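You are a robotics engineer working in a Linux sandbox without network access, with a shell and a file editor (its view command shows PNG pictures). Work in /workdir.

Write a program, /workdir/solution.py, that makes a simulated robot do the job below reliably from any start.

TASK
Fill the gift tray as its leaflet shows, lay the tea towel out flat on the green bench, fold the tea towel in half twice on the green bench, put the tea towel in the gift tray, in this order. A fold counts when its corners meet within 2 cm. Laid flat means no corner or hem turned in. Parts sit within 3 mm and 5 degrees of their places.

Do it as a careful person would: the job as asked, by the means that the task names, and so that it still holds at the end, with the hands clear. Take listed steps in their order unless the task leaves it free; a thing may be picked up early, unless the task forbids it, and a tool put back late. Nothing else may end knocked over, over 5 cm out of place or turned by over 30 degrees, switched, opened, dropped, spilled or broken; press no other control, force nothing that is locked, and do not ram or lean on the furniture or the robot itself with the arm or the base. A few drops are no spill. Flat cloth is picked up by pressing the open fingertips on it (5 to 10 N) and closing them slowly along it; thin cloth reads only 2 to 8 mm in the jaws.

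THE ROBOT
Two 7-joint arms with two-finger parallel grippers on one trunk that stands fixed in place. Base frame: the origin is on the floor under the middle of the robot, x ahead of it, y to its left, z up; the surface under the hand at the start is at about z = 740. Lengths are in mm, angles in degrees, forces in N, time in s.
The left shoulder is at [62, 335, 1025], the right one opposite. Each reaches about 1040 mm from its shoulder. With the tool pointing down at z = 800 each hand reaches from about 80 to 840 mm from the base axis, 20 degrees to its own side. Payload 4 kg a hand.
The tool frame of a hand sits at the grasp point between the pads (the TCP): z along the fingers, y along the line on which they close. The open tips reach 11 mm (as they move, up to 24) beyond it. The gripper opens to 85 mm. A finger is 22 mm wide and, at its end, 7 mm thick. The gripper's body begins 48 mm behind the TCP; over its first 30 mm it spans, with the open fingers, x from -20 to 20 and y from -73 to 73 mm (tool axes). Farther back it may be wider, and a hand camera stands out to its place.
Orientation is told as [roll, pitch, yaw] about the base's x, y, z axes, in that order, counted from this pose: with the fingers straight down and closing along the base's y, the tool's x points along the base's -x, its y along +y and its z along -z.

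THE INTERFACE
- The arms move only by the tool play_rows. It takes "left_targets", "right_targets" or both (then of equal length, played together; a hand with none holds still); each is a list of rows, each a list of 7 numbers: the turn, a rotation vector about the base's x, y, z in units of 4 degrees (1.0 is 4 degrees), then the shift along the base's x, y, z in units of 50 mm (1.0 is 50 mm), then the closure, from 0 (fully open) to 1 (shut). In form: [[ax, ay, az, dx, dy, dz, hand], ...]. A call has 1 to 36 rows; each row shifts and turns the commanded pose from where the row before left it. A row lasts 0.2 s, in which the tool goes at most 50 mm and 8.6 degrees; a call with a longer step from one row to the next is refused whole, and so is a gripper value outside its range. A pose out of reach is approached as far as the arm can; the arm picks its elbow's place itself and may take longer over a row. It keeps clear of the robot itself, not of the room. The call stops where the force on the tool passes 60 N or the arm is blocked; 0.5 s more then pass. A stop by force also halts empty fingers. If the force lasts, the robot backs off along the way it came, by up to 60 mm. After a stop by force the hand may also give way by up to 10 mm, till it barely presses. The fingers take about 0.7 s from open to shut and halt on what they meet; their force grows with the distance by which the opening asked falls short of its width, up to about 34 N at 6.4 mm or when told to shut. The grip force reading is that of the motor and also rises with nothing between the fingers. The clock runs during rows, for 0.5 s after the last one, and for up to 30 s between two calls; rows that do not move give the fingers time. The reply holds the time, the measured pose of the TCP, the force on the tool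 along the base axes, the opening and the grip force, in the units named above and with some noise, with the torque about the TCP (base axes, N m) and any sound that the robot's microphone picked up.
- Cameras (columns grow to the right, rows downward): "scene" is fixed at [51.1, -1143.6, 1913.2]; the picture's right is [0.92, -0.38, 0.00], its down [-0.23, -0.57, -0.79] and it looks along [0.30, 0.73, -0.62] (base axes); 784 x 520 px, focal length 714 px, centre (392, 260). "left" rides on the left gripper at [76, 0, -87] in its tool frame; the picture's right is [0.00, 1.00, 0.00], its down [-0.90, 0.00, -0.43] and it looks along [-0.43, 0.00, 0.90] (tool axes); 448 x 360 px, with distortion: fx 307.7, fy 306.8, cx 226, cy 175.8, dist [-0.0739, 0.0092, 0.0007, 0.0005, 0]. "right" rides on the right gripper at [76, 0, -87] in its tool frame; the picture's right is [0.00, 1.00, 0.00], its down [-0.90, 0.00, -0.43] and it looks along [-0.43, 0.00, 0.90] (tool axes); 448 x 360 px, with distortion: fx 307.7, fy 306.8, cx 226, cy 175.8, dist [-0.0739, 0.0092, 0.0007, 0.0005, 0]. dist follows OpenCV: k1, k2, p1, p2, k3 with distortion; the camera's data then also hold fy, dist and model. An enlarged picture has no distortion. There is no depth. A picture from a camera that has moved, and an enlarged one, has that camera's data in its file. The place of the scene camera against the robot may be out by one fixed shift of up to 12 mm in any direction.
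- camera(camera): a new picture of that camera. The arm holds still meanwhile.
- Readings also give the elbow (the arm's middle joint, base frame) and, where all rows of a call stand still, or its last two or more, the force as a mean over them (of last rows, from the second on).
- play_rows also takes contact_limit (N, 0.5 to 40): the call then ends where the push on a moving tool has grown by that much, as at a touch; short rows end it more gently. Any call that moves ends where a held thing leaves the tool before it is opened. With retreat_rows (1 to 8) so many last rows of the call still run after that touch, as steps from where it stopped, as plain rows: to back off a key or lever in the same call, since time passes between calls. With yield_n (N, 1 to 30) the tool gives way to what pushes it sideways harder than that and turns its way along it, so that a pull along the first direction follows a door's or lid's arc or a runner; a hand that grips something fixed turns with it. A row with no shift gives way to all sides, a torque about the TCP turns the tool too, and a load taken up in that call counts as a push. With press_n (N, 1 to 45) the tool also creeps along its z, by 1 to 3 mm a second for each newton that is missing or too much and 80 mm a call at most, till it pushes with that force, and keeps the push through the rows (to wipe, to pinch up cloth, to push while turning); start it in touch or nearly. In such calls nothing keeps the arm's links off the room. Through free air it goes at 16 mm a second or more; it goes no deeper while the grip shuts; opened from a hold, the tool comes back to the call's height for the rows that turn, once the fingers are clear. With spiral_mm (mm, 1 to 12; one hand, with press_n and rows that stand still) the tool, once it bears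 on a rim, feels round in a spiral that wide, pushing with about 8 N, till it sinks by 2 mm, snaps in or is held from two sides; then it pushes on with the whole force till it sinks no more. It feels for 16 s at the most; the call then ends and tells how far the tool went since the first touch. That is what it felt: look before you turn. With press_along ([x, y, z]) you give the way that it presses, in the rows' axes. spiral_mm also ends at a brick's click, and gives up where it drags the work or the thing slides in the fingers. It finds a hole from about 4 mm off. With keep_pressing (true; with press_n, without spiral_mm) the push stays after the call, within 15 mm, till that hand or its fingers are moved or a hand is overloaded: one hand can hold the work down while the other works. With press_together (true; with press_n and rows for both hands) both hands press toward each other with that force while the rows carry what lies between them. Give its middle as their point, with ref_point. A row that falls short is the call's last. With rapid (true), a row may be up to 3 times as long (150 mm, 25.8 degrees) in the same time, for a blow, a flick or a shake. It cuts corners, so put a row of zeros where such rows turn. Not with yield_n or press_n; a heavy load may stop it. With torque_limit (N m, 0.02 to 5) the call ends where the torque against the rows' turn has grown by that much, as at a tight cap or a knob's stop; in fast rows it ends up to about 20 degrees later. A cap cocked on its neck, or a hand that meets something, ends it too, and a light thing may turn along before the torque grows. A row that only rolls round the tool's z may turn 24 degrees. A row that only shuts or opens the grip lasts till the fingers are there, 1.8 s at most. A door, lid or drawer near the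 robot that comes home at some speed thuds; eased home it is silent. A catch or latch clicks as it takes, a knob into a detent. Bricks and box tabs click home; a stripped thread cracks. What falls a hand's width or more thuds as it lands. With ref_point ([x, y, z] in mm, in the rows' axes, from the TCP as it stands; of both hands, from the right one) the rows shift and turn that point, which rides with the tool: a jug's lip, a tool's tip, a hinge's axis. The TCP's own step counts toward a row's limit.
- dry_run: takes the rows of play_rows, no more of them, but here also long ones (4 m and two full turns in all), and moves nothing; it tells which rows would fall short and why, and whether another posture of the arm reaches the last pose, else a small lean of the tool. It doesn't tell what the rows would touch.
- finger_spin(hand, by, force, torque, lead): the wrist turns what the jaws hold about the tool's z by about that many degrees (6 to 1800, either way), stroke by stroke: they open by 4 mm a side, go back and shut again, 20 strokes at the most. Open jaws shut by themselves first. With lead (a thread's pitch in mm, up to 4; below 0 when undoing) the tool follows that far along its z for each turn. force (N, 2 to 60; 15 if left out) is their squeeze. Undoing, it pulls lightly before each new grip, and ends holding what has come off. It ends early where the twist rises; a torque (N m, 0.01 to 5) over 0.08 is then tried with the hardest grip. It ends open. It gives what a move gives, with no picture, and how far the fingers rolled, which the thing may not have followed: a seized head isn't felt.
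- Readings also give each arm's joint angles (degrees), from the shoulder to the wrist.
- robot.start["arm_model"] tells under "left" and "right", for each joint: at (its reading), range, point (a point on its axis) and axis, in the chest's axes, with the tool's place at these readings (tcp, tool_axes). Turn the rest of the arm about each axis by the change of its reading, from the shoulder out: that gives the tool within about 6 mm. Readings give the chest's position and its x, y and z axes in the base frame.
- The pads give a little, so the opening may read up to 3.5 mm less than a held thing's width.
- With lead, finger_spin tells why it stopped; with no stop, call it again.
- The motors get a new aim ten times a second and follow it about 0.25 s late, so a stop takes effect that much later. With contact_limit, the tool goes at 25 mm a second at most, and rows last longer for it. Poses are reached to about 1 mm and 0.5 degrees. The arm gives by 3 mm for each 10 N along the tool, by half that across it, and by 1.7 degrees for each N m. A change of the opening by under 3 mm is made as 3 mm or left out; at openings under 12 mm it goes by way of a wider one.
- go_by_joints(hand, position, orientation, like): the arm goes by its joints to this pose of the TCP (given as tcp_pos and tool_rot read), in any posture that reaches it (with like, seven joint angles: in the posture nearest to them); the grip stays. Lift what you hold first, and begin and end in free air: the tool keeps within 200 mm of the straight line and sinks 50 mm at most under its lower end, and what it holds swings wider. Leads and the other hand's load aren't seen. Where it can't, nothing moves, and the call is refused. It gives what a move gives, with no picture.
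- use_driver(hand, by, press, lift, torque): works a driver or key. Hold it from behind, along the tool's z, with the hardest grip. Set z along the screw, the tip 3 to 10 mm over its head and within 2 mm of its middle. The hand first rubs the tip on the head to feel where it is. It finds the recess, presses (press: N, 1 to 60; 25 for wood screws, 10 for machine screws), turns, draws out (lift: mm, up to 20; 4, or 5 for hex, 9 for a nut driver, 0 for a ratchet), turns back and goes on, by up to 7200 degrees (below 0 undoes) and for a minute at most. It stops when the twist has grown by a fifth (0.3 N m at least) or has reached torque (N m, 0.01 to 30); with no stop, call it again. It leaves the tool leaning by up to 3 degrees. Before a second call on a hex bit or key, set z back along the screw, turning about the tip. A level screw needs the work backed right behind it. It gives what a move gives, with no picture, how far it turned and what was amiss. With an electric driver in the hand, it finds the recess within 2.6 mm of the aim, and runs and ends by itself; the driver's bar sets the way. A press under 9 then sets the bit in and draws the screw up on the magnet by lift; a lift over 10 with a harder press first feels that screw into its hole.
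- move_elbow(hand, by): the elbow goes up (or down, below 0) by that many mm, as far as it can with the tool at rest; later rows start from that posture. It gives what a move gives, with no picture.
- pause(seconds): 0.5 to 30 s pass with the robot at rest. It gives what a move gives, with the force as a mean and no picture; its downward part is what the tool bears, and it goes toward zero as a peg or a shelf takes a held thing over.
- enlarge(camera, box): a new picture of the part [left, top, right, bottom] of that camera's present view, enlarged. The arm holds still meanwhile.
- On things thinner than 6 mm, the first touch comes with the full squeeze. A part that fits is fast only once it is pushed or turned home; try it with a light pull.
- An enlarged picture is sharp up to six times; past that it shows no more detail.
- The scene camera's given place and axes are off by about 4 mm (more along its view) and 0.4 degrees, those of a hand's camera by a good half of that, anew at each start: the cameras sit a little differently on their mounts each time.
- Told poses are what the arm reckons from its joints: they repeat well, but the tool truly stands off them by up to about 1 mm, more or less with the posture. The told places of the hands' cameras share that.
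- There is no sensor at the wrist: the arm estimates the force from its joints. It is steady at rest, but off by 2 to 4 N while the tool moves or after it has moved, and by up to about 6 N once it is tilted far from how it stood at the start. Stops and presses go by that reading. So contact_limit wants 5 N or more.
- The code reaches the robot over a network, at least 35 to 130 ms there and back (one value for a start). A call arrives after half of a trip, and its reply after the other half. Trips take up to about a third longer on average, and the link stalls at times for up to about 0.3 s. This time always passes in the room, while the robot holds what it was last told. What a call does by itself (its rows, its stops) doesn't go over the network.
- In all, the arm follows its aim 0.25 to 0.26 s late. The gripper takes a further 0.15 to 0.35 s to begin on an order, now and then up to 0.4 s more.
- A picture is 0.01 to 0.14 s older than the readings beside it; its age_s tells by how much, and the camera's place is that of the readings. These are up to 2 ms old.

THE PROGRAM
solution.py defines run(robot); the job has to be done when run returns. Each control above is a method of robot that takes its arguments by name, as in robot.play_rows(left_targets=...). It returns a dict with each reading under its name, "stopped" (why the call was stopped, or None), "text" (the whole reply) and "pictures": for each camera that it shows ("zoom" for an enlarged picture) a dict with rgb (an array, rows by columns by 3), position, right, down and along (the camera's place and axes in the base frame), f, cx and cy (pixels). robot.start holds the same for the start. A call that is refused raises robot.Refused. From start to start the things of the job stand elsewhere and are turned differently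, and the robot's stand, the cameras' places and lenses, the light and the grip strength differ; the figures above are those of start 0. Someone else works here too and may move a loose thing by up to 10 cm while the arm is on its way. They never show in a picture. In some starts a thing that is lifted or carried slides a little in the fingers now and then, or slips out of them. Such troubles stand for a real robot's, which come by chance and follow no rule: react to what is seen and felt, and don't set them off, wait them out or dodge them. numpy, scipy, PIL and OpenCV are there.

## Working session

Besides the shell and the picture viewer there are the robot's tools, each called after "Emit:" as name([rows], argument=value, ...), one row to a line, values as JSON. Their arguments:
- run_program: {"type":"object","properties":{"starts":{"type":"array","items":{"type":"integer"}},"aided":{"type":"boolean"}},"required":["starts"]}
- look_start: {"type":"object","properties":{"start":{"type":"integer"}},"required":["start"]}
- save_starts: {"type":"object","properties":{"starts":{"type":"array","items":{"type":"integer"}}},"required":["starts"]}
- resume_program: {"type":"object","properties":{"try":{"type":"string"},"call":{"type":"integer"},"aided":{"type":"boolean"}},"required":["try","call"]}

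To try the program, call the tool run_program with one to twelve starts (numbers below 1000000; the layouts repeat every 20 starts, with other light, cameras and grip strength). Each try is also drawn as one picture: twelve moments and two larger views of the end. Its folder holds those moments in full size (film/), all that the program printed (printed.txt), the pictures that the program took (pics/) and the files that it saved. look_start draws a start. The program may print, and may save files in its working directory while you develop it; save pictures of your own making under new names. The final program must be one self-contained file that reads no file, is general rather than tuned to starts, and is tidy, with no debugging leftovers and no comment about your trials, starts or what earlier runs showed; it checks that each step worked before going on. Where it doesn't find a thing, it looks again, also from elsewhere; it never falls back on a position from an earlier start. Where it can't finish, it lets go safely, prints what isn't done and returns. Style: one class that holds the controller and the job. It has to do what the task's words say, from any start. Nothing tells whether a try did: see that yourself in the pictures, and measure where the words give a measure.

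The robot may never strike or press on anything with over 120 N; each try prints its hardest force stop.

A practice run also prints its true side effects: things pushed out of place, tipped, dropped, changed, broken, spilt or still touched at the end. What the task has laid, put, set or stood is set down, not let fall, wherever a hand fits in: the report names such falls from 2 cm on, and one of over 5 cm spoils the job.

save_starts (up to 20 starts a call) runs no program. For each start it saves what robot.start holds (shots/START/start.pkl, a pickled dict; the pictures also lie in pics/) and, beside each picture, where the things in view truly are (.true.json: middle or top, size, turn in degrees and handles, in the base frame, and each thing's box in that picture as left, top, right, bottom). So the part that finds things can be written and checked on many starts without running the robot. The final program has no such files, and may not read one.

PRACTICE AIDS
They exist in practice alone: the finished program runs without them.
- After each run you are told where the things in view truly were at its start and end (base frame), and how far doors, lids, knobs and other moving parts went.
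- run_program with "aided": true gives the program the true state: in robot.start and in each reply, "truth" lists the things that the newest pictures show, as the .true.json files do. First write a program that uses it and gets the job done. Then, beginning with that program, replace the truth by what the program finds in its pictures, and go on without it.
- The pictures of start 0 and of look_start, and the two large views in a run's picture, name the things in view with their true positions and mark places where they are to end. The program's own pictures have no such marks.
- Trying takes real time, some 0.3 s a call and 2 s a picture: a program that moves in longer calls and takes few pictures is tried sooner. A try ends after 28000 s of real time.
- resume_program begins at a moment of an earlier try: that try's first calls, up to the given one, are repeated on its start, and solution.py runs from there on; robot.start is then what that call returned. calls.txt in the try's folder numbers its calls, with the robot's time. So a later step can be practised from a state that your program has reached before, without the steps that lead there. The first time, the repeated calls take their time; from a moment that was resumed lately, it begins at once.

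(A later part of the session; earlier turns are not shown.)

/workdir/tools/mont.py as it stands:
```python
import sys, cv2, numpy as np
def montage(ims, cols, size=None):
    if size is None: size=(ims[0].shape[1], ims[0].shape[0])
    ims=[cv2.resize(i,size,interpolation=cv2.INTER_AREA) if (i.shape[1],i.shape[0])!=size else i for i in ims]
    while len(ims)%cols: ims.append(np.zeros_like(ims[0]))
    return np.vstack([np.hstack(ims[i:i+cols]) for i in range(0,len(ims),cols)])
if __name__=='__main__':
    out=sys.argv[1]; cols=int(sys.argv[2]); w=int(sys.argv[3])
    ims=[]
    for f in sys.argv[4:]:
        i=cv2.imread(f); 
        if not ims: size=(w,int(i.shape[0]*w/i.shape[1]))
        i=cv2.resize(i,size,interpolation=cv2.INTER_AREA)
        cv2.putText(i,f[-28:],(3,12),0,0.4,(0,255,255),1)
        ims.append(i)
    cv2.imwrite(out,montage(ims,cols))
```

```bash
cd /workdir; cat dev/30_see.py dev/40_room.py
```

```text
    # ------------------------------------------------------------------ seeing

    def picture(self, hand, around=None, radius=None):
        """A new picture from a hand at rest; with a point and a radius, that spot enlarged."""
        if around is None:
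            picture = dict(self.call("camera", camera=hand)["pictures"][hand])
        else:
            lens = self.lens(hand, self.position(hand), self.axes(hand))
            size = np.array(lens["rgb"].shape[1::-1], float)
            half = np.minimum(radius * lens["f"] / ((around - lens["position"]) @ lens["along"]) * size / size[1], size / 2)
            middle = np.clip(self.project(lens, around), half, size - half)
            box = [int(value) for value in (*(middle - half), *(middle + half))]
            picture = dict(self.call("enlarge", camera=hand, box=box)["pictures"]["zoom"])
        return self.develop(picture, hand, self.position(hand), self.opening(hand))

    def lens(self, hand, position, axes):
        """The data of a hand's camera for some pose of the tool."""
        turned = axes @ Rotation.from_euler("y", -CAMERA_PITCH, degrees=True).as_matrix()
        return dict(self.robot.start["pictures"][hand], position=position + axes @ (CAMERA + self.mount_error[hand]),
                    right=turned[:, 1], down=-turned[:, 0], along=turned[:, 2])

    def develop(self, picture, hand, position, opening):
        """Adds the tool's pose, the tints and the mask of what the hand's own fingers leave free."""
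        axes = np.column_stack([-picture["down"], picture["right"], picture["along"]])
        axes = axes @ Rotation.from_euler("y", CAMERA_PITCH, degrees=True).as_matrix()
        picture.update(hand=hand, tcp=position, axes=axes, opening=opening,
                       position=position + axes @ (CAMERA + self.mount_error[hand]))
        logs = np.log(cv2.GaussianBlur(picture["rgb"].astype(np.float32), (0, 0), 0.6) + 4.0)
        tint = np.dstack([logs[..., 0] - logs[..., 1], logs[..., 2] - logs[..., 1], logs[..., 1]])
        if hand not in self.bench_tint:
            green = (tint[..., 0] + tint[..., 1] < -0.25) & (tint[..., 0] < -0.1) & (tint[..., 2] > 4.1)
            self.bench_tint[hand] = np.median(tint[green], axis=0)
        picture["tint"] = tint - self.bench_tint[hand]
        free = np.ones(tint.shape[:2], np.uint8)
        half, tip = opening / 2, self.tip_length(opening)
        pad = (13.0, ((half - 0.5, tip + 1), (half + 17, tip + 1), (half - 0.5, tip - 40), (half + 17, tip - 40)))
        knuckle = (20.0, ((half + 4, tip - 36), (half + 38, tip - 34), (half, tip - 50), (80.0, -62.0)))
        for width, corners in (pad, knuckle):
            for side in (-1.0, 1.0):
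                outline = np.array([[x, side * y, z] for x in (-width, width) for y, z in corners])
                pixels = np.clip(self.project(picture, position + outline @ axes.T), -20000, 20000)
                cv2.fillConvexPoly(free, cv2.convexHull(pixels.astype(np.int32)), 0)
        picture["free"] = free.astype(np.float32)
        return picture

    def calibrate(self, hand, pictures):
        """Finds how far a camera is off its nominal place from where it sees the open fingers' dark pads."""
        tip = self.tip_length(FULL_OPENING)
        x, y = np.arange(-8.0, 17.0, 0.1), np.arange(33.0, 56.0, 0.1)
        corners = []
        for side in (-1.0, 1.0):
            plane = np.stack(np.meshgrid(x, side * y, tip, indexing="ij"), -1)[:, :, 0]
            view = np.max([self.sample(picture, picture["tcp"] + plane @ picture["axes"].T, "tint")[0][..., 2] for picture in pictures], axis=0)
            inner = y[np.argmin(ndimage.gaussian_filter1d(view[np.abs(x + 2) < 3].mean(axis=0), 3, order=1))]
            front = x[np.argmax(ndimage.gaussian_filter1d(view[:, np.abs(y - inner - 2.0) < 0.5].mean(axis=1), 3, order=1))]
            corners.append([front, side * inner])
        seen = np.mean(corners, axis=0)
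        scale = (corners[1][1] - corners[0][1]) / FULL_OPENING
        true = np.array([*((TIP_FRONT, 0.0) - (seen - CAMERA[:2]) / scale), tip - (tip - CAMERA[2]) / scale])
        self.mount_error[hand] = np.clip(true - CAMERA, -5.0, 5.0)
        self.note('mount', hand, self.mount_error[hand], np.array(corners).ravel())  #DBG

    @staticmethod
    def tip_length(opening):
        """How far the fingertips reach beyond the TCP."""
        return 24.3 - 0.93 * (57.0 - np.sqrt(57.0 ** 2 - (opening / 2 - 4.7) ** 2))

    @staticmethod
    def project(picture, points):
        offset = np.asarray(points, float) - picture["position"]
        depth = np.maximum(offset @ picture["along"], 1.0)
        x, y = offset @ picture["right"] / depth, offset @ picture["down"] / depth
        if "dist" in picture:
            k1, k2, p1, p2, k3 = picture["dist"]
            square = np.minimum(x * x + y * y, 1.5)
            gain = 1 + square * (k1 + square * (k2 + square * k3))
            x, y = (x * gain + 2 * p1 * x * y + p2 * (square + 2 * x * x),
                    y * gain + 2 * p2 * x * y + p1 * (square + 2 * y * y))
        return np.stack([picture["cx"] + picture["f"] * x, picture["cy"] + picture.get("fy", picture["f"]) * y], -1)

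    def sample(self, picture, points, *layers):
        """The values of some layers of a picture where an array of points shows in it."""
        pixels = self.project(picture, points).astype(np.float32)
        return [cv2.remap(picture[layer] if isinstance(layer, str) else layer, pixels[..., 0], pixels[..., 1], cv2.INTER_LINEAR)
                for layer in layers]

    def from_above(self, pictures, height, grid=None):
        """The tints on a level plane, each from the picture that sees it most steeply, and where any does."""
        grid = self.grid if grid is None else grid
        points = np.dstack([grid, np.full(grid.shape[:2], height)])
        tints, best = np.zeros(points.shape, np.float32), np.full(grid.shape[:2], np.inf)
        for picture in pictures:
            tint, free = self.sample(picture, points, "tint", "free")
            slant = np.linalg.norm(grid - picture["position"][:2], axis=-1) / (picture["position"][2] - height)
            better = (free > 0.99) & (slant < best)
            tints[better], best[better] = tint[better], slant[better]
        return tints, best < 1.3

    @staticmethod
    def likeness(tints, tint, spread):
        return np.exp(-((tints[..., 0] - tint[0]) ** 2 + (tints[..., 1] - tint[1]) ** 2) / spread ** 2).astype(np.float32)

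    @staticmethod
    def is_green(tints):
        return (tints[..., 0] < 0.13) & (tints[..., 0] + 0.5 * tints[..., 1] < 0.13) & (np.abs(tints[..., 1] + 0.05) < 0.2)

    @staticmethod
    def is_red(tints):
        return (tints[..., 0] > 0.68) & (tints[..., 1] > -0.25)

    @staticmethod
    def disc(radius, cell=CELL):
        size = int(np.ceil(radius / cell))
        return (np.hypot(*np.mgrid[-size:size + 1, -size:size + 1]) * cell <= radius).astype(np.uint8)

    @staticmethod
    def largest(mask):
        labels, count = ndimage.label(mask)
        return labels == 1 + np.argmax(np.bincount(labels.ravel())[1:]) if count else np.zeros(mask.shape, bool)

    def in_tray_frame(self, points):
        along = self.direction(self.tray[2])
        return (np.asarray(points)[..., :2] - self.tray[:2]) @ np.array([along, [-along[1], along[0]]]).T

    def tray_point(self, point):
        along = self.direction(self.tray[2])
        return self.tray[:2] + np.asarray(point) @ np.array([along, [-along[1], along[0]]])

    def find_tray(self, pictures):
        """The tray's middle and heading, from its wooden floor and rim around the green insert."""
        tints, seen = self.from_above(pictures, BENCH + TRAY_HEIGHT)
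        wood = np.minimum(1.5 * self.likeness(tints, WOOD, 0.17), 1.0)
        image = np.where(seen, wood - self.is_green(tints), 0.0).astype(np.float32)

        def match(angle, scale):
            size = int(225 / CELL / scale)
            offsets = np.stack(np.mgrid[-size:size + 1, -size:size + 1], -1) * CELL * scale
            along, across = offsets @ self.direction(angle), offsets @ self.direction(angle + 90)
            out = np.maximum(np.abs(along), np.abs(across))
            model = np.select([out > TRAY_HALF + 12, out > TRAY_HALF, out > TRAY_HALF - 8, along > INSERT_EDGE],
                              [0.0, -2.0, np.where(along > INSERT_EDGE, 6.0, 2.0), -0.6], 0.2).astype(np.float32)
            scores = cv2.filter2D(image[::scale, ::scale], -1, model, borderType=cv2.BORDER_CONSTANT) / np.abs(model).sum()
            best = np.unravel_index(np.argmax(scores), scores.shape)
            return scores[best], (*self.grid[::scale, ::scale][best], angle)

        angles = np.arange(0.0, 360.0, 4.0) if self.tray is None else self.tray[2] + np.arange(-24.0, 25.0, 4.0)
        rough = max(match(angle, 2) for angle in angles)[1][2]
        score, tray = max(match(angle, 1) for angle in np.arange(rough - 4.0, rough + 4.1, 0.5))
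        self.note('tray', round(score, 2), np.array(tray))  #DBG
        return np.array(tray) if score > 0.45 else None

    def spot_part(self, name, pictures, base=BENCH):
        """Where a round patch of the part's tint and size stands clear of its surroundings."""
        part, found = PARTS[name], []
        inner = self.disc(part.spot[0]).astype(np.float32)
        outer = self.disc(part.radius + 13).astype(np.float32)
        hole = self.disc(part.radius + 5)
        outer -= np.pad(hole, (len(outer) - len(hole)) // 2)
        for picture in pictures:
            tints, seen = self.from_above([picture], base + part.height - part.spot[1])
            like = self.likeness(tints, part.tint, 0.45 if name == "jar" else 0.16) * seen
            if name == "jar":
                like *= np.clip((tints[..., 0] - 0.3) / 0.25, 0.0, 1.0) * (tints[..., 1] > -0.08)
            around = 1.5 * like + 0.5 * (seen & ~self.is_green(tints))
            scores = cv2.filter2D(like, -1, inner / inner.sum()) - cv2.filter2D(around.astype(np.float32), -1, outer / outer.sum())
            scores[self.heights > BENCH + 45] = -1.0
            for other, place in self.places.items():
                if other != name and other in self.placed:
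                    scores[np.linalg.norm(self.grid - place[:2], axis=-1) < 20] = -1.0
            best = np.unravel_index(np.argmax(scores), scores.shape)
            found.append((scores[best], *self.grid[best]))
        score, *place = max(found)
        self.note('spot', name, np.round(np.array(found), 2).tolist())  #DBG
        return self.at(place, base + part.height) if score > 0.3 else None

    def fit_rings(self, picture, rings, guess, reach, ways=None, normal=UP):
        """Fits circles about one axis to the edges in a picture.

        Their middle is sought within reach of the guess along two ways (level ones if left out).
        Gives the middle and the share of the circles that lies on an edge.
        """
        image = cv2.GaussianBlur(picture["rgb"].astype(np.float32), (0, 0), 1.0)
        first = self.unit(np.cross([0.0, 1.0, 0.0], normal))
        plane = np.array([first, np.cross(normal, first)])
        ways = plane if ways is None else np.asarray(ways)
        spokes = self.direction(np.arange(0, 360, 4)).T @ plane
        outline = np.concatenate([radius * spokes - below * normal for radius, below in rings])
        spokes = np.tile(spokes, (len(rings), 1))

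        def edges(middles, width):
            """The contrast across each arc of 20 degrees; clutter cancels out along an arc."""
            points = middles[:, None] + outline
            outside, free = self.sample(picture, points + width * spokes, image, "free")
            inside, = self.sample(picture, points - width * spokes, image)
            step = (outside - inside) / (np.linalg.norm(outside + inside, axis=-1, keepdims=True) + 60.0)
            step = np.clip(step, -0.06, 0.06).reshape(len(middles), -1, 5, 3)
            contrast = np.maximum(np.linalg.norm(step.mean(axis=2), axis=-1) - 0.5 * np.linalg.norm(step.std(axis=2), axis=-1), 0.0)
            return np.where(free.reshape(step.shape[:3]).min(axis=2) > 0.99, contrast, np.nan)

        def score(middles, width):
            contrast = np.nan_to_num(edges(middles, width), nan=0.006)
            return (contrast / (contrast + 0.02)).mean(axis=1)

        steps = np.arange(-reach, reach + 0.1, 0.5)
        middles = guess + np.stack(np.meshgrid(steps, steps), -1).reshape(-1, 2) @ ways
        scores = np.concatenate([score(chunk, 0.5) for chunk in np.array_split(middles, 1 + len(middles) // 1000)])
        middle = middles[np.argmax(scores)]
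        best = optimize.minimize(lambda v: -score((middle + v @ ways)[None], 0.3)[0], np.zeros(2), method="Nelder-Mead",
                                 options={"initial_simplex": 0.3 * np.eye(3, 2, -1), "xatol": 0.02})
        middle = middle + best.x @ ways
        contrast = edges(middle[None], 0.5)[0].reshape(len(rings), -1)
        visible = ~np.isnan(contrast).any(axis=0)
        share = (contrast[:, visible].max(axis=0) > 0.012).sum() / max(visible.sum(), 0.6 * visible.size)
        self.debug_rings(picture, middle + outline, share, -best.fun, (rings, guess, reach, ways, normal))  #DBG
        return middle, share

    def take_posture(self):
        """Brings both arms over the bench with the elbows upright, clear of the wall."""
        self.set_opening(HANDS, FULL_OPENING)
        self.rise(1000.0)
        for hand, (position, attitude, joints) in HOME.items():
            if abs(self.state[hand + "_joint angles"][2] - joints[2]) > 12.0:
                self.go(hand, position, attitude)
                self.call("go_by_joints", hand=hand, position=list(position), orientation=list(attitude[::-1]), like=list(joints))

    def survey(self):
        """Looks over the bench with both hands and maps what stands on it."""
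        self.take_posture()
        pictures = []
        for left, right in ((240, -170), (90, -370), (-60, -420)):
            self.move({"left": ((450, left, 1110), (90, 0, 0)), "right": ((470, right, 1110), (-90, 0, 0))}, still=2)
            pictures += [self.picture(hand) for hand in HANDS]
        if self.heights is None:
            for hand in HANDS:
                self.calibrate(hand, [picture for picture in pictures if picture["hand"] == hand])
            pictures = [self.develop(picture, picture["hand"], picture["tcp"], picture["opening"]) for picture in pictures]
        self.map_bench(pictures)
        self.dump('survey', ([{k: v for k, v in p.items() if k not in ('tint', 'free')} for p in pictures], self.truth))  #DBG
        return pictures

    def map_bench(self, pictures):
        """Finds the bench's edges and the tray, and bounds the heights of the other large things."""
        tints, seen = self.from_above(pictures, BENCH)
        green = self.is_green(tints) & seen
        bench = self.largest(cv2.morphologyEx(green.astype(np.uint8), cv2.MORPH_OPEN, self.disc(3)))
        self.front = self.grid[np.argmax(bench.sum(axis=1) > 100), 0, 0] + 8.0
        wall = self.grid[0, np.flatnonzero(bench.sum(axis=0) > 8)[-1], 1] + 2.0
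        tray = self.find_tray(pictures)
        self.tray = self.tray if tray is None else tray
        things = seen & ~green & (self.grid[..., 0] > self.front + 6) & (self.grid[..., 1] < wall - 14)
        in_tray = np.zeros(MAP_SHAPE, bool)
        if self.tray is not None:
            out = np.abs(self.in_tray_frame(self.grid)).max(axis=-1)
            things &= out > TRAY_HALF + 18
            in_tray = out < TRAY_HALF + 2
            wall = max(wall, self.grid[in_tray][:, 1].max())
        towel = self.towel_mask(tints, seen)
        large = cv2.morphologyEx((things & ~towel).astype(np.uint8), cv2.MORPH_CLOSE, self.disc(4))
        large = cv2.morphologyEx(ndimage.binary_fill_holes(large).astype(np.uint8), cv2.MORPH_OPEN, self.disc(36))
        large = cv2.dilate(large, self.disc(16)) & things
        large = ndimage.binary_fill_holes(cv2.morphologyEx(large, cv2.MORPH_CLOSE, self.disc(4)))
        shirts = self.likeness(tints, PARTS["votive"].tint, 0.4) > 0.3
        self.heights = np.full(MAP_SHAPE, BENCH)
        labels, count = ndimage.label(large)
        for label in range(1, count + 1):
            thing = labels == label
            hidden = thing | ~seen
            top = 130.0 if shirts[thing].mean() > 0.5 else 270.0
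            self.heights[thing] += np.minimum(20.0 + 2.0 * CELL * ndimage.distance_transform_edt(hidden), top)[thing]
        if self.tray is not None:
            self.heights[in_tray] = BENCH + TRAY_HEIGHT
            self.heights[out < TRAY_HALF - 12] = BENCH + INSERT_TOP
            self.heights[(out < TRAY_HALF - 12) & (self.in_tray_frame(self.grid)[..., 0] < INSERT_EDGE - 4)] = BENCH + TRAY_FLOOR
        self.heights[self.grid[..., 1] > wall] = 2000.0
        self.heap = np.minimum(2.0 * CELL * ndimage.distance_transform_edt(towel), 100.0) + 15.0 * towel
        self.note('front', self.front, 'wall', wall)  #DBG

    def towel_mask(self, tints, seen, cell=CELL, least=2000.0):
        """The towel: the largest red patch, with the white stripes between."""
        red = self.is_red(tints) & seen
        near = cv2.dilate(red.astype(np.uint8), self.disc(13, cell)) > 0
        cloth = near & seen & (tints[..., 0] + tints[..., 1] > 0.24) & (tints[..., 1] > -0.06) | red
        cloth = cv2.morphologyEx(cloth.astype(np.uint8), cv2.MORPH_CLOSE, self.disc(2, cell))
        labels, count = ndimage.label(cloth)
        reds = np.bincount(labels[red], minlength=count + 1)
        reds[0] = 0
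        return (labels == np.argmax(reds)) & (reds.max() * cell ** 2 > least)

    # ------------------------------------------------------------------ keeping clear

    def outline(self, opening):
        """Points on the outside of a hand, its wrist and the part that it carries, in the tool frame."""
        half, tip = opening / 2, self.tip_length(opening)
        points = [[x, side * y, z] for side in (-1, 1) for x, y, z in (
            (11, half, tip), (-11, half, tip), (11, half + 8, tip), (-11, half + 8, tip), (0, half + 14, tip - 6),
            (17, half + 33, tip - 42), (-17, half + 33, tip - 42), (17, 70, -62), (-17, 70, -62), (0, 75, -90),
            (20, 12, -48), (-20, 12, -48), (-56, 20, -82), (-56, 20, -120), (68, 16, -94), (93, 16, -82),
            (101, 16, -103), (83, 48, -140))]
        for back, radius in ((105, 40), (200, 40), (310, 52)):
            points += [[*(radius * self.direction(angle)), -back] for angle in range(0, 360, 45)]
        return np.vstack([points, self.load])

    def obstacles(self, near, skip=(), towel=True):
        """What stands around a place, as columns (x, y, top)."""
        heights = np.maximum(self.heights, BENCH + self.heap) if towel else self.heights.copy()
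        for name, top in self.places.items():
            if name not in skip:
                inside = np.linalg.norm(self.grid - top[:2], axis=-1) < PARTS[name].radius + 2
                heights[inside] = np.maximum(heights[inside], top[2])
        grid, heights = self.grid[::2, ::2], ndimage.maximum_filter(heights, 2)[::2, ::2]
        keep = (heights > BENCH + 1) & (np.linalg.norm(grid - near[:2], axis=-1) < 230)
        return np.vstack([np.column_stack([grid[keep], heights[keep]]), [near[0], near[1], 0.0]]).astype(np.float32)

    def clearance(self, columns, position, attitude, opening):
        points = (position + self.outline(opening) @ self.axes_of(attitude).T).astype(np.float32)
        gaps = points[:, None] - columns[columns[:, 2] > points[:, 2].min() - 40]
        gaps[..., 2] = np.maximum(gaps[..., 2], 0.0)
        return float(np.sqrt((gaps ** 2).sum(axis=-1).min(initial=1600.0)))

    def best_attitude(self, hand, point, reach, opening, tilts, skip=(), prefer=90.0):
        """The (merit, attitude) that leaves most room when the spot at reach along the fingers is at the point."""
        columns, options = self.obstacles(point, skip), [(-np.inf, None)]
        for tilt in tilts:
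            for yaw in range(0, 360, 10):
                attitude = np.array([yaw, tilt, 0.0])
                position = point - reach * self.axes_of(attitude)[:, 2]
                if self.reaches(hand, position, attitude) and self.reaches(hand, position + 100 * UP, attitude):
                    room = min(self.clearance(columns, position, attitude, opening), 14.0)
                    options.append((room - 0.02 * abs(self.wrap(yaw - prefer)) - 0.2 * abs(tilt), attitude))
        return max(options, key=lambda option: option[0])

    def rise(self, height=930.0):
        """Lifts whichever hands are lower than this, straight up."""
        low = {hand: (self.at(self.position(hand), height), None) for hand in HANDS if self.position(hand)[2] < height - 5}
        if low:
            self.move(low)

    def raise_elbow(self):
        """Keeps the left elbow from sinking outward to the wall."""
        if self.state["left_joint angles"][2] < -8.0:
            self.call("move_elbow", hand="left", by=120)

    def travel(self, hand, position, attitude, still=0, skip=()):
        """Goes up, across and down to a pose, by way of the bench's middle where the straight way is tight."""
        here, now = self.position(hand), self.attitude(hand)
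        turn = np.array([self.yaw_change(hand, position, attitude[0]), attitude[1] - now[1], attitude[2] - now[2]])
        routes = []
        for lift in (0.0, 20.0, 40.0, 70.0, 110.0):
            level = max(here[2], position[2]) + lift
            start, end = (self.at(here, level), now), (self.at(position, level), now + turn)
            middle = self.at(np.clip((here[:2] + position[:2]) / 2, (400, -200), (480, 220)), level)
            routes += [[start, end], [start, (middle, now), (middle, now + turn), end]]
        rooms = []
        for route in routes:
            rooms.append(min(self.room_along(hand, first, second, skip) for first, second in zip(route, route[1:])))
            if rooms[-1] > 8.0:
                break
        self.note('travel', hand, position, attitude, np.array(rooms))  #DBG
        stops = [*routes[int(np.argmax(np.array(rooms) - 0.3 * np.arange(len(rooms))))], (position, attitude)]
        stops = [stop for stop, before in zip(stops, [(here, now)] + stops)
                 if np.linalg.norm(stop[0] - before[0]) + np.abs(self.wrap(stop[1] - before[1])).sum() > 0.5] or stops[-1:]
        for number, stop in enumerate(stops, 1):
            reply = self.go(hand, *stop, still=still if number == len(stops) else 0)
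            if reply["stopped"]:
                return False
        return True

    def room_along(self, hand, first, second, skip):
        count = 2 + int(np.linalg.norm(second[0] - first[0]) / 40 + abs(second[1][0] - first[1][0]) / 20)
        room = np.inf
        for part in np.linspace(0.0, 1.0, count):
            position, attitude = (a + part * (b - a) for a, b in zip(first, second))
            wrist = np.linalg.norm(position - WRIST * self.axes_of(attitude)[:, 2] - SHOULDER[hand])
            room = min(room, wrist - 245.0, self.clearance(self.obstacles(position, skip), position, attitude, self.opening(hand)))
        return room
```

```bash
cd /workdir; cat dev/50_fill.py dev/60_towel.py dev/dbg.py; cat tools/r.sh tools/res.sh
```

```text
    # ------------------------------------------------------------------ filling the tray

    def fill_tray(self):
        self.take_stock()
        for name, well, under in STEPS:
            for _ in range(5):
                if self.fit_part(name, well, under):
                    break
                self.take_stock()
            else:
                raise Failed(f"the {name} is not in its place")

    def take_stock(self):
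        """Finds the tray and the parts that are still to be put in."""
        pictures = self.survey()
        if self.tray is None:
            raise Failed("the gift tray was not found")
        for name, well, _ in STEPS:
            if name in self.placed:
                self.places[name][:2] = self.tray_point(WELLS[well][0])
            else:
                self.places.pop(name, None)
                top = self.spot_part(name, pictures)
                if top is not None:
                    self.places[name] = top
        self.note('stock', self.tray, self.places)  #DBG

    def plan_part(self, name, goal, under):
        """The attitudes for picking a part up and for setting it down; they share one tilt."""
        part, plans = PARTS[name], []
        tip = self.tip_length(2 * part.radius)
        for tilt in (0.0, -8.0, -15.0):
            put = self.best_attitude("left", goal - part.grip * UP, tip, 2 * part.radius + 10, [tilt], (name, under))
            if put[1] is not None:
                pick = self.best_attitude("left", self.places[name] - part.grip * UP, tip, 2 * part.radius + 20, [tilt], (name,), put[1][0])
                plans.append((min(pick[0], put[0]) + 0.1 * (pick[0] + put[0]), pick[1], put[1]))
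                if plans[-1][0] > 13.0:
                    break
        merit, pick, put = max(plans + [(-np.inf, None, None)], key=lambda plan: plan[0])
        self.note('plan', name, plans)  #DBG
        if pick is None:
            raise Failed(f"the {name} is out of reach")
        return pick, put

    def grip_pose(self, name, top, attitude):
        """Where the TCP stands when the hand holds a part whose top is at this point."""
        part = PARTS[name]
        lowest = 11.0 * abs(np.sin(np.radians(attitude[1])))
        return top - (part.grip - lowest) * UP - self.tip_length(2 * part.radius) * self.axes_of(attitude)[:, 2]

    def fit_part(self, name, well, under):
        """Takes one part to its place. False when it has to be looked for again."""
        part = PARTS[name]
        if name not in self.places:
            return False
        goal = self.at(self.tray_point(WELLS[well][0]), BENCH + SEAT[name] + part.height)
        for _ in range(3):
            plan = self.approach_part(name, goal, under)
            if plan is None:
                return False
            held = self.grasp_part(name, plan[0])
            if held is not None:
                return self.insert_part(name, well, under, goal, plan[1], held)
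        return False

    def approach_part(self, name, goal, under):
        """Brings the open hand over the part, following it if it was moved. Gives the plan."""
        part = PARTS[name]
        for _ in range(4):
            pick, put = self.plan_part(name, goal, under)
            planned = self.places[name]
            hover = self.grip_pose(name, planned, pick)
            self.rise(880.0)
            self.closure["left"] = 0.0
            self.raise_elbow()
            self.travel("left", self.at(hover, max(hover[2] + 90.0, 880.0)), pick, still=2)
            top = self.spot_part(name, [self.picture("left")], planned[2] - part.height)
            if top is None:
                return None
            self.places[name] = top
            if np.linalg.norm(top - planned) < 25:
                top, share = self.fit_rings(self.picture("left", top, part.radius + 22), part.rings, top, 10.0)
                self.note('over', name, top, share); self.true_part(name)  #DBG
                if share < 0.7:
                    return None
                self.places[name] = top
                return pick, put
        return None

    def grasp_part(self, name, attitude):
        """Goes down around the part and shuts on it. Gives its top and its axis in the tool frame."""
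        part, top = PARTS[name], self.places[name]
        self.closure["left"] = 1.0 - (2 * part.radius + 20) / FULL_OPENING
        self.go("left", self.grip_pose(name, top, attitude) + (part.grip + 25) * UP, attitude, still=2)
        top, share = self.fit_rings(self.picture("left", top, part.radius + 16), part.rings, top, 5.0)
        self.note('near', name, top, share)  #DBG
        if share < 0.7:
            return None
        position = self.grip_pose(name, top, attitude)
        self.go("left", position + (part.grip + 8) * UP, attitude)
        if self.go("left", position, attitude, contact_limit=7)["stopped"]:
            return None
        self.set_opening(["left"], 2 * part.radius - 6, rows=4)
        self.set_opening(["left"], 0.0)
        self.settle("left")
        if not self.holding(name):
            self.release(name)
            return None
        axes = self.axes("left")
        grasped = axes.T @ (top - self.position("left")) * (1.0, 0.0, 1.0)
        return grasped, self.sag(name, grasped, axes.T @ UP), axes.T @ UP

    def sag(self, name, top, axis):
        """How far the held part shows below where it was taken; its distance from the camera is left open."""
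        picture = self.picture("left", self.position("left") + self.axes("left") @ top, PARTS[name].radius + 18)
        top, axis = picture["tcp"] + picture["axes"] @ top, picture["axes"] @ axis
        ways = np.array([-axis, 0.3 * self.unit(top - picture["position"])])
        seen, share = self.fit_rings(picture, PARTS[name].rings, top + 4.0 * ways[0], 8.0, ways, axis)
        self.note('sag', name, np.linalg.lstsq(ways.T, seen - top, rcond=None)[0], share); self.true_part(name)  #DBG
        return np.linalg.lstsq(ways.T, seen - top, rcond=None)[0][0]

    def release(self, name):
        """Opens just wide enough and draws the hand straight up."""
        self.load = np.zeros((0, 3))
        self.set_opening(["left"], 2 * PARTS[name].radius + 11, rows=3)
        self.settle("left")
        self.shift("left", (PARTS[name].grip + 14) * UP, step=20.0)

    def holding(self, name):
        return abs(self.opening("left") - (2 * PARTS[name].radius - 0.7)) < 3.0 and self.state["left_gripper_force"] > 8.0

    def look_pose(self, goal, attitude, foot_above_mouth):
        """The lowest pose beside a part's place from which the camera sees past the carried part."""
        aside = self.axes_of(attitude)[:, 1]
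        aside = aside * np.sign(aside[:2] @ (self.tray[:2] - goal[:2] + 1e-3))
        columns = self.obstacles(goal)
        for lift in np.arange(30.0, 120.0, 10.0) - foot_above_mouth:
            for side in (70.0, -70.0):
                look = goal + side * aside + lift * UP
                if self.reaches("left", look, attitude) and self.clearance(columns, look, attitude, self.opening("left")) > 9.0:
                    return look
        return goal + 70.0 * aside + 100.0 * UP

    def insert_part(self, name, well, under, goal, attitude, held):
        """Carries the held part over its place, lines the two up in the same camera and sets it in."""
        part = PARTS[name]
        grasped, first_sag, axis = held
        source = self.position("left"), self.attitude("left")
        across = np.cross([0.0, 1.0, 0.0], axis)
        self.load = np.array([grasped - part.height * axis + part.radius * (c * across + [0.0, s, 0.0])
                              for c, s in self.direction(np.arange(0, 360, 45)).T])
        del self.places[name]
        if under:
            rings, mouth = PARTS[under].rings, self.places[under].copy()
        else:
            radius = WELLS[well][1]
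            rings, mouth = ((radius + CHAMFER, 0.0), (radius, CHAMFER)), self.at(goal, BENCH + INSERT_TOP)
        depth = mouth[2] - (goal[2] - part.height)
        look = self.look_pose(self.at(mouth, goal[2]) - self.axes_of(attitude) @ grasped, attitude, -depth)
        self.shift("left", 15.0 * UP, step=15.0)
        for _ in range(3):
            if not (self.holding(name) and self.travel("left", look, attitude, still=2) and self.holding(name)):
                break
            self.raise_elbow()
            mouth, share = self.fit_rings(self.picture("left", mouth, rings[0][0] + 20), rings, mouth, 10.0)
            slide = max(self.sag(name, grasped, axis) - first_sag, 0.0)
            self.note('mouth', name, mouth, share, 'tray frame', self.true_tray_frame(mouth), 'slide', round(slide, 1))  #DBG
            if share < 0.7:
                break
            goal = self.at(mouth, goal[2])
            home = goal - self.axes_of(attitude) @ (grasped - slide * axis)
            self.go("left", self.at(home, look[2]), attitude)
            if self.seat_part(name, home, attitude, depth, under):
                goal[:2] += (self.position("left") - home)[:2]
                self.release(name)
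                return self.confirm_part(name, under, goal, attitude)
            self.go("left", self.at(home, look[2]), attitude, step=25.0)
        self.put_back(name, *source)
        return False

    def seat_part(self, name, home, attitude, depth, under):
        """Lowers the part till it bears, feeling for the hole if it stands on the rim."""
        self.clicked = False
        self.go("left", home + (depth + 10.0) * UP, attitude, step=25.0)
        self.go("left", home + (depth + 6.0) * UP, attitude, still=1)
        if not self.holding(name):
            return False
        self.go("left", home - 6.0 * UP, attitude, contact_limit=6, step=4.0)
        high = self.position("left")[2] - home[2]
        self.note('touch, high by', high)  #DBG
        limit = 5.0 if under else 3.5
        if under or high > 2.5:
            self.play({"left": []}, still=6, press_n=10, press_along=[0.0, 0.0, -1.0])
            self.note('pressed, high by', self.position("left")[2] - home[2])  #DBG
        if self.position("left")[2] - home[2] > limit and self.holding(name):
            self.play({"left": []}, still=4, press_n=8, press_along=[0.0, 0.0, -1.0], spiral_mm=4)
            self.note('R spiral, high by', name, self.position("left")[2] - home[2])  #DBG
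        return self.holding(name) and self.position("left")[2] - home[2] < limit

    def confirm_part(self, name, under, goal, attitude):
        """Checks that a part that was let go stands in its place, and presses a closure till it clicks."""
        self.settle("left")
        top, share = self.fit_rings(self.picture("left", goal, PARTS[name].radius + 16), PARTS[name].rings, goal, 7.0)
        self.note('placed', name, top - goal, share, 'clicked', self.clicked); self.true_part(name)  #DBG
        if share < 0.6 or np.linalg.norm(top - goal) > 6.0:
            return False
        self.places[name] = goal
        if under and not self.clicked and not self.press_home(name, attitude):
            return False
        self.placed.append(name)
        return True

    def press_home(self, name, attitude):
        """Presses a closure with the shut fingertips; true if it clicks or is as low as it can be."""
        self.set_opening(["left"], 0.0)
        touch = self.places[name] - self.tip_length(0.0) * self.axes_of(attitude)[:, 2]
        self.go("left", touch + 14.0 * UP, attitude)
        self.go("left", touch - 6.0 * UP, attitude, contact_limit=6, step=4.0)
        self.note('press touch high by', self.position("left")[2] - touch[2])  #DBG
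        for force in (32, 42):
            if not self.clicked:
                self.play({"left": []}, still=6, press_n=force, press_along=[0.0, 0.0, -1.0])
        level = abs(self.position("left")[2] - touch[2]) < 2.5
        self.note('R press home', name, self.clicked, self.position("left")[2] - touch[2])  #DBG
        self.go("left", touch + 40.0 * UP, attitude)
        return self.clicked or level

    def put_back(self, name, position, attitude):
        """Sets a part that is still in the hand down where it came from."""
        if self.holding(name):
            self.travel("left", position + 15.0 * UP, attitude)
            self.go("left", position - 10.0 * UP, attitude, contact_limit=6, step=4.0)
        self.release(name)

    # ------------------------------------------------------------------ seeing the towel

    def plan_bench(self):
        """Finds the free stretch of the bench and the place on it where the towel is folded."""
        x, y = self.grid[:, 0, 0], self.grid[0, :, 1]
        free = self.largest((self.heights[(x > self.front) & (x < 580)] == BENCH).all(axis=0) & (y > -470) & (y < 240))
        self.zone = y[free].min(), y[free].max()
        if self.zone[1] - self.zone[0] < LENGTH + 50.0:
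            raise Failed("there is no room for the towel on the bench")
        self.spot = np.array([max(300.0, self.front + 20.0) + WIDTH / 2, np.clip(-115.0, self.zone[0] + LENGTH / 2 + 50.0, self.zone[1] - LENGTH / 2 - 60.0)])
        self.note('R zone', self.zone, self.spot)  #DBG

    def view_towel(self):
        """Looks down on the towel with both hands, and over the whole bench if it is not wholly in view."""
        self.rise(900.0)
        self.closure = dict.fromkeys(HANDS, 0.0)
        self.move({hand: ((450.0, self.spot[1] + 190.0 * side, 1120.0), (-90.0 * side, 8.0, 0.0)) for hand, side in SIDE.items()}, still=2)
        shape = self.shape_of([self.picture(hand) for hand in HANDS], whole=True) or self.shape_of(self.survey())
        if shape is None:
            raise Failed("the tea towel was not found")
        return shape

    def shape_of(self, pictures, height=BENCH + 3.0, whole=False):
        tints, seen = self.from_above(pictures, height)
        mask = ndimage.binary_fill_holes(self.towel_mask(tints, seen))
        self.debug_shape(pictures, tints, seen, mask)  #DBG
        if not mask.any() or whole and (ndimage.binary_dilation(mask) & ~seen).sum() > 10:
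            return None
        mask = self.largest(ndimage.binary_erosion(mask, self.disc(CELL)) | self.is_red(tints) & mask)
        points = self.grid[mask & ~ndimage.binary_erosion(mask)]
        box = cv2.boxPoints(cv2.minAreaRect(points.astype(np.float32)))
        left = max((self.unit(side) for side in box - np.roll(box, 1, axis=0)), key=lambda way: way[1])
        ahead = -self.leftward(left)
        corners = np.array([self.extreme(points, way) for way in (left - ahead, left + ahead, ahead - left, -left - ahead)])
        slopes = np.stack(np.gradient(cv2.GaussianBlur(tints[..., 0], (0, 0), 0.7)), -1)
        return Shape(mask, points, slopes * ndimage.binary_erosion(mask, self.disc(6))[..., None], corners, left, ahead)

    def extreme(self, points, way):
        """Where the points reach farthest in a direction."""
        way = self.unit(way)
        reach = points @ way
        point = points[reach > reach.max() - 2.0].mean(axis=0)
        return point + (reach.max() - point @ way) * way

    def stripes_along(self, shape, region, way):
        """The share of the pattern in a region that runs in this direction."""
        slopes = shape.stripes[region]
        return ((slopes @ self.leftward(way)) ** 2).sum() / ((slopes ** 2).sum() + 1e-3)

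    def corner_angle(self, shape, point, radius=24.0):
        return 360.0 * shape.mask[np.linalg.norm(self.grid - point, axis=-1) < radius].mean()

    def is_folded(self, shape, folds):
        """Whether the towel lies as a clean rectangle of the size that it has after so many folds.

        A layer that lies off the others makes the outline larger, by half its error in the direction of the fold.
        """
        size = np.array(((LENGTH, WIDTH), (WIDTH, LENGTH / 2), (WIDTH / 2, LENGTH / 2))[folds])
        under, over = ((14.0, 14.0), (20.0, 20.0), (24.0, 24.0))[folds], ((12.0, 12.0), (14.0, 12.0), (12.0, 14.0))[folds]
        a, b, c, d = shape.corners
        errors = np.linalg.norm([[a - d, b - a], [b - c, c - d]], axis=-1) - size
        filled = shape.mask.sum() * CELL ** 2 / cv2.contourArea(shape.corners.astype(np.float32))
        angles = [self.corner_angle(shape, corner) for corner in shape.corners]
        stripes = [self.stripes_along(shape, np.linalg.norm(self.grid - corner, axis=-1) < 75.0, shape.ahead if folds else shape.left) for corner in shape.corners]
        if np.abs(errors).max() < 50: self.note('R folded?', folds, errors.ravel(), round(filled, 3), np.array(angles).round(), np.array(stripes).round(2).tolist())  #DBG
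        return bool((errors > -np.array(under)).all() and (errors < over).all() and 0.96 < filled < 1.1
                    and max(angles) < (118.0 if folds == 0 else 140.0) and min(stripes) > 0.8)

    def tips_of(self, shape):
        hull = cv2.convexHull(shape.points.astype(np.float32))
        return cv2.approxPolyDP(hull, 7.0, True)[:, 0].astype(float)

    def find_hem(self, shape):
        """The left and the right end of a long hem that lies uppermost, and the direction from it into the cloth."""
        tips, middle, options = self.tips_of(shape), self.grid[shape.mask].mean(axis=0), [(-np.inf, None)]
        for first, second in itertools.permutations(tips, 2):
            length, along = np.linalg.norm(first - second), self.unit(first - second)
            if along[1] > 0.3 and LENGTH - 60 < length < LENGTH + 20:
                inward = self.leftward(along) * np.sign(self.leftward(along) @ (middle - first))
                depth, way = (self.grid - second) @ inward, (self.grid - second) @ along
                band = (depth > 10) & (depth < 70) & (way > 30) & (way < length - 30)
                covered, striped = shape.mask[band].mean(), self.stripes_along(shape, band, along)
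                blunt = sum(max(self.corner_angle(shape, end) - 100.0, 0.0) for end in (first, second))
                self.note('hem?', first, second, round(length), round(covered, 2), round(striped, 2), round(blunt), round(depth[shape.mask].max()))  #DBG
                if covered > 0.7 and striped > 0.7 and depth[shape.mask].max() > 0.65 * WIDTH:
                    merit = striped - abs(length - LENGTH) / 150 - blunt / 200 - 0.08 * inward[0]
                    options.append((merit, (first, second, inward)))
        return max(options, key=lambda option: option[0])[1]

    def find_mark(self, hand, grip, shape):
        """Looks closely at the place of a grip: a corner is found anew, elsewhere the towel must lie as it did."""
        picture = self.picture(hand)
        if grip.at_corner:
            grid = grip.mark + np.stack(np.mgrid[-90:91, -90:91], -1)
            tints, seen = self.from_above([picture], BENCH + 3.0, grid)
            mask = self.towel_mask(tints, seen, 1.0, 200.0) & (np.linalg.norm(grid - grip.mark, axis=-1) < 50.0)
            mask = ndimage.binary_erosion(mask) | self.is_red(tints) & mask
            corner = self.extreme(grid[mask], grip.outward) if mask.any() else None
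            self.debug_corner(picture, grip.mark, corner)  #DBG
            if corner is not None and np.linalg.norm(corner - grip.mark) < 35.0:
                return corner
        else:
            tints, seen = self.from_above([picture], BENCH + 3.0)
            mask = self.towel_mask(tints, seen)
            self.note('overlap', round((mask & shape.mask).sum() / ((mask | shape.mask) & seen).sum(), 3))  #DBG
            if (mask & shape.mask).sum() > 0.9 * ((mask | shape.mask) & seen).sum():
                return grip.mark
        raise Failed("the towel was moved")


import json, pickle, time, traceback
np.set_printoptions(precision=1, suppress=True, linewidth=250)
class Dev(GiftTrayJob):
    shots = 2
    def __init__(self, robot):
        self.f = open('log.txt', 'w'); self.n = 0; self.truth = {}; self.t0 = time.time(); self.k = 0
        super().__init__(robot); self.take(robot.start)
    def take(self, r):
        for o in r.get('truth') or []:
            self.truth[o['name'] + ('_top' if 'top' in o else '')] = o
    def note(self, *a):
        print('#', *a, file=self.f, flush=True)
    def call(self, control, **k):
        self.n += 1
        try: r = super().call(control, **k)
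        except Exception as e:
            self.note('REFUSED', control, e); self.n -= 1; raise
        self.take(r)
        if 'left_tcp_pos' in r:
            hs = [h for h in HANDS if h + '_targets' in k or k.get('hand') == h] or HANDS
            o = {a: b for a, b in k.items() if 'targets' not in a}
            s = f"[{self.n} t{r['t']:.0f}] " + ('' if control == 'play_rows' else control + ' ') + (str(o) if o else '')
            for h in hs:
                s += f" {h[0].upper()} p{r[h+'_tcp_pos']} a{[round(v) for v in r[h+'_tool_rot'][::-1]]} F{r[h+'_wrist_force']} o{r[h+'_opening']} g{r[h+'_gripper_force']} j3={r[h+'_joint angles'][2]:.0f} j7={r[h+'_joint angles'][6]:.0f} ey={r[h+'_elbow'][1]:.0f}".replace(', ', ' ')
            extra = [l for l in r['text'].split('\n') if not l.startswith(('t:', 'left_', 'right_', 'chest', 'left joints', 'right joints'))]
            print(s, ' | '.join(extra), file=self.f, flush=True)
        return r
    def dump(self, name, obj):
        self.k += 1; pickle.dump(obj, open(f'{self.k:03d}_{name}.pkl', 'wb'))
    def show(self, name, im):
        self.k += 1; cv2.imwrite(f'{self.k:03d}_{name}.jpg', np.clip(im, 0, 255).astype(np.uint8)[:, :, ::-1]); self.note('saved', f'{self.k:03d}_{name}')
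    def true_towel(self):
        if not self.truth: return None
        t = self.truth.get('tea towel')
        if t: self.note('TRUE towel', np.array(t['own_corners']).astype(int).tolist(), t['lies_open'], t['top_z']); return np.array(t['own_corners'])
def run(robot):
    j = Dev(robot)
    try: experiment(j)
    except Exception: j.note(traceback.format_exc()); print('CRASH', traceback.format_exc()[-300:])
    j.note('real time', round(time.time() - j.t0))
def _debug_rings(self, picture, pts, share, score, args):
    self.dump('ring', ({k: v for k, v in picture.items() if k not in ('tint', 'free')}, args, self.mount_error, dict(self.truth))); self.k -= 1
    im = picture['rgb'].copy()
    im[picture['free'] < 0.5] //= 2
    for u, v in self.project(picture, pts[::2]):
        cv2.circle(im, (int(round(u)), int(round(v))), 1, (255, 0, 255), -1)
    cv2.putText(im, f'{share:.2f} {score:.2f}', (5, 350), 0, 0.6, (255, 255, 0), 2)
    self.show('ring', im)
Dev.debug_rings = _debug_rings
NAMES = dict(zip(PARTS, ['candle tin', 'tin lid', 'match jar', 'jar cork', 'beeswax votive']))
def _true_part(self, name):
    o = self.truth.get(NAMES[name])
    if o: self.note('TRUE', name, o['centre'], o['foot_top_z'], 'tilt', o['tilt'], 'yaw', o['yaw'])
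def _true_tray_frame(self, p):
    o = self.truth.get('gift tray')
    if not o: return None
    a = self.direction(o['yaw']); d = p[:2] - o['centre'][:2]
    return np.array([d @ a, d @ [-a[1], a[0]]])
Dev.true_part = _true_part; Dev.true_tray_frame = _true_tray_frame

def _resume(self):
    for h in HANDS: self.closure[h] = 1.0 if self.opening(h) < 12 else 1 - min(self.opening(h) / 85, 1)
Dev.resume = _resume
def _variant(self):
    import os
    for k in range(40):
        try: os.mkdir(f'/workdir/tmp_v/{k}'); return k
        except FileExistsError: continue
Dev.variant = _variant
def _true_line(self):
    t = self.truth.get('tea towel')
    if not t: return ''
    c = np.array(t['own_corners']); d = [round(np.linalg.norm(c[a] - c[b])) for a, b in ((0, 1), (3, 2), (0, 3), (1, 2), (0, 2), (1, 3))]
    return f"TRUE {c.astype(int).tolist()} open {t['lies_open']} top {t['top_z']:.0f} d {d}".replace(', ', ',')
Dev.true_line = _true_line
def _rgb(t):
    g = np.exp(t[..., 2] + 5.0); return np.clip(np.dstack([g * np.exp(t[..., 0] - .23), g, g * np.exp(t[..., 1] - .21)]), 0, 255).astype(np.uint8)
def _debug_shape(self, pictures, tints, seen, mask):
    self.dump('shape', ([{k: v for k, v in p.items() if k not in ('tint', 'free')} for p in pictures], dict(self.truth), self.mount_error, self.bench_tint)); self.k -= 1
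    im = _rgb(tints) * seen[..., None].astype(np.uint8)
    im[mask & ~ndimage.binary_erosion(mask)] = (0, 0, 255)
    t = self.truth.get('tea towel')
    for c in (t['own_corners'] if t else []):
        i, k = ((np.array(c[:2]) - MAP_ORIGIN) / CELL).round().astype(int); cv2.circle(im, (int(k), int(i)), 3, (255, 255, 0), 1)
    lo = 100 if not mask.any() or self.grid[mask][:, 1].mean() < 150 else 290
    self.show('shape', np.ascontiguousarray(im[10:290, lo:lo + 400][::-1, ::-1])); self.note('R view', self.true_line())
Dev.debug_shape = _debug_shape
def _debug_corner(self, picture, guess, corner):
    im = picture['rgb'].copy()
    for p, col in ((guess, (0, 0, 255)), (corner, (255, 255, 0))):
        if p is not None: cv2.circle(im, tuple(int(v) for v in self.project(picture, self.at(p, 743.0))), 4, col, 1)
    self.show('corner', im)
    t = self.truth.get('tea towel'); near = None
    if t and corner is not None:
        c = np.array(t['own_corners']); near = (c - self.at(corner, 740))[np.argsort(np.linalg.norm(c[:, :2] - corner, axis=1))[:2]].round().tolist()
    self.note('corner', guess, corner, 'true minus seen', near)
Dev.debug_corner = _debug_corner
def _debug_held(self, what, hands):
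    if self.truth:
        for h in list(hands)[:self.shots]: self.show(what.split()[0], self.call('camera', camera=h)['pictures'][h]['rgb'])
    self.note('R', what, self.n, [self.opening(h) for h in hands], [self.tip(h).round().astype(int).tolist() for h in hands], self.true_line())
Dev.debug_held = _debug_held
def _refind(self):
    self.resume(); self.survey(); self.placed = [s[0] for s in STEPS]; self.done = [JOBS[0]]
    for name, well, _ in STEPS: self.places[name] = self.at(self.tray_point(WELLS[well][0]), BENCH + SEAT[name] + PARTS[name].height)
Dev.refind = _refind
#!/bin/bash
# r.sh RUN START [pattern] [cols] [width] : result lines and a montage of one try
cd /workdir; d=runs/$1_start$2; echo "== $d"
grep -e '^# R ' -e 'left the' -e REFUSED -e 'real time' $d/log.txt | sed -e 's/np.float64//g' -e 's/^\(\[[0-9]* t[0-9]*\]\).*stopped in/\1 STOP/' -e 's/; the commanded.*//' -e 's/^# R //' | cut -c1-190 | uniq
[ -n "$3" ] && python3 tools/mont.py view/$2.png ${4:-5} ${5:-320} $(ls $d/*.jpg | grep -E "$3")
#!/bin/bash
# res.sh [runs] [cols] [width]: result lines + montage of the newest runs
cd /workdir; ds=$(ls -d runs/*/ | tail -${1:-1}); pics=""
for d in $ds; do echo $d $(date +%H:%M) calls $(wc -l < $d/calls.txt)
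grep -e '^# R ' -e 'TRUE' -e FOLD -e reach -e 'left the' -e leant -e Error -e REFUSED -e 'real time' $d/log.txt | cut -c1-200; pics="$pics $(ls $d*.jpg 2>/dev/null)"; done
python3 tools/mont.py view/a.png ${2:-4} ${3:-400} $pics
```

```bash
cd /workdir; tools/r.sh 057 7 . 5 320
```

```text
== runs/057_start7
zone ((-468.0), (144.0)) [ 445. -133.]
view TRUE [[301,116,741],[584,106,747],[586,-319,741],[297,-315,741]] open 0.98 top 750 d [283,289,431,425,520,510]
waited [(5.2, 2.2), (2.4, 17.4)]
waited [(5.2, 2.8), (2.4, 17.2)]
waited [(5.2, 2.6), (2.4, 17.1)]
waited [(5.2, 2.5), (2.4, 16.9)]
waited [(5.2, 2.2), (2.4, 17.5)]
pinched 33 [5.2, 2.4] [[570, -107, 742], [317, -100, 741]] TRUE [[300,98,741],[589,80,747],[586,-301,741],[295,-295,741]] open 0.89 top 759 d [290,291,393,381,491,477]
hang 37 [2.4, 2.4] [[270, -7, 955], [270, -260, 955]] TRUE [[267,-282,755],[246,5,763],[287,13,757],[263,-273,754]] open 0.07 top 972 d [288,287,10,42,296,279]
down 42 [2.4, 2.4] [[544, -7, 748], [545, -259, 749]] TRUE [[345,-286,741],[350,6,748],[351,16,741],[347,-278,741]] open 0.52 top 763 d [292,294,8,12,302,284]
view TRUE [[345,-286,741],[350,6,748],[351,16,741],[347,-278,741]] open 0.53 top 751 d [292,294,8,12,302,284]
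folded? 1 [13.  -9.9  4.  -7. ] 1.054 [121. 115. 112. 103.] [0.99, 1.0, 1.0, 1.0]
HALF 48
waited [(2.4, 21.5), (6.0, 4.4)]
waited [(2.4, 21.2), (6.0, 4.2)]
waited [(2.4, 21.4), (6.0, 4.4)]
waited [(2.4, 21.3), (6.0, 4.1)]
waited [(2.4, 21.4), (6.0, 4.3)]
pinched 63 [2.4, 6.0] [[544, -138, 742], [368, -134, 743]] TRUE [[346,-263,741],[351,-24,748],[350,-11,745],[346,-255,741]] open 0.43 top 767 d [239,244,8,13,252,231]
hang 67 [2.4, 5.5] [[523, -213, 883], [347, -213, 882]] TRUE [[327,-219,755],[321,-196,773],[325,-200,753],[331,-220,752]] open 0.08 top 901 d [30,21,5,21,19,33]
down 72 [2.4, 5.5] [[523, -13, 748], [347, -13, 748]] TRUE [[324,-142,743],[314,-113,741],[321,-141,741],[328,-145,742]] open 0.26 top 779 d [31,8,5,29,4,35]
view TRUE [[323,-140,743],[314,-113,741],[321,-141,741],[328,-145,743]] open 0.27 top 770 d [29,8,7,29,3,35]
folded? 2 [  2.9 -17.7 -15.4  -6.3] 1.169 [122. 147. 144. 121.] [0.97, 0.98, 0.99, 0.94]
PACKET 78
pinched 88 [5.5, 4.8] [[506, -30, 742], [352, -11, 742]] TRUE [[319,-101,742],[321,-85,741],[323,-117,741],[330,-125,746]] open 0.18 top 782 d [16,12,27,32,17,41]
packet 92 [5.2, 4.8] [[502, -100, 984], [348, -82, 984]] TRUE [[358,-116,897],[333,-84,881],[352,-106,875],[372,-122,880]] open 0.1 top 1020 d [44,26,23,30,25,54]
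over tray 96 [5.2, 4.8] [[493, 248, 895], [339, 264, 895]] TRUE [[355,252,802],[323,276,791],[342,258,783],[363,235,792]] open 0.1 top 931 d [41,32,21,27,24,57]
down 101 [5.2, 4.8] [[508, 396, 755], [354, 412, 755]] TRUE [[338,333,746],[322,340,745],[338,322,745],[351,306,750]] open 0.18 top 791 d [17,21,30,24,11,45]
view TRUE [[337,332,748],[322,340,745],[336,321,747],[349,306,748]] open 0.23 top 792 d [17,20,29,24,11,44]
in tray 0.992 1.06
folded? 2 [-11.2  -4.  -12.   -6.3] 1.178 [ 91. 121. 137. 122.] [0.92, 0.81, 0.78, 0.93]
# real time 758
```

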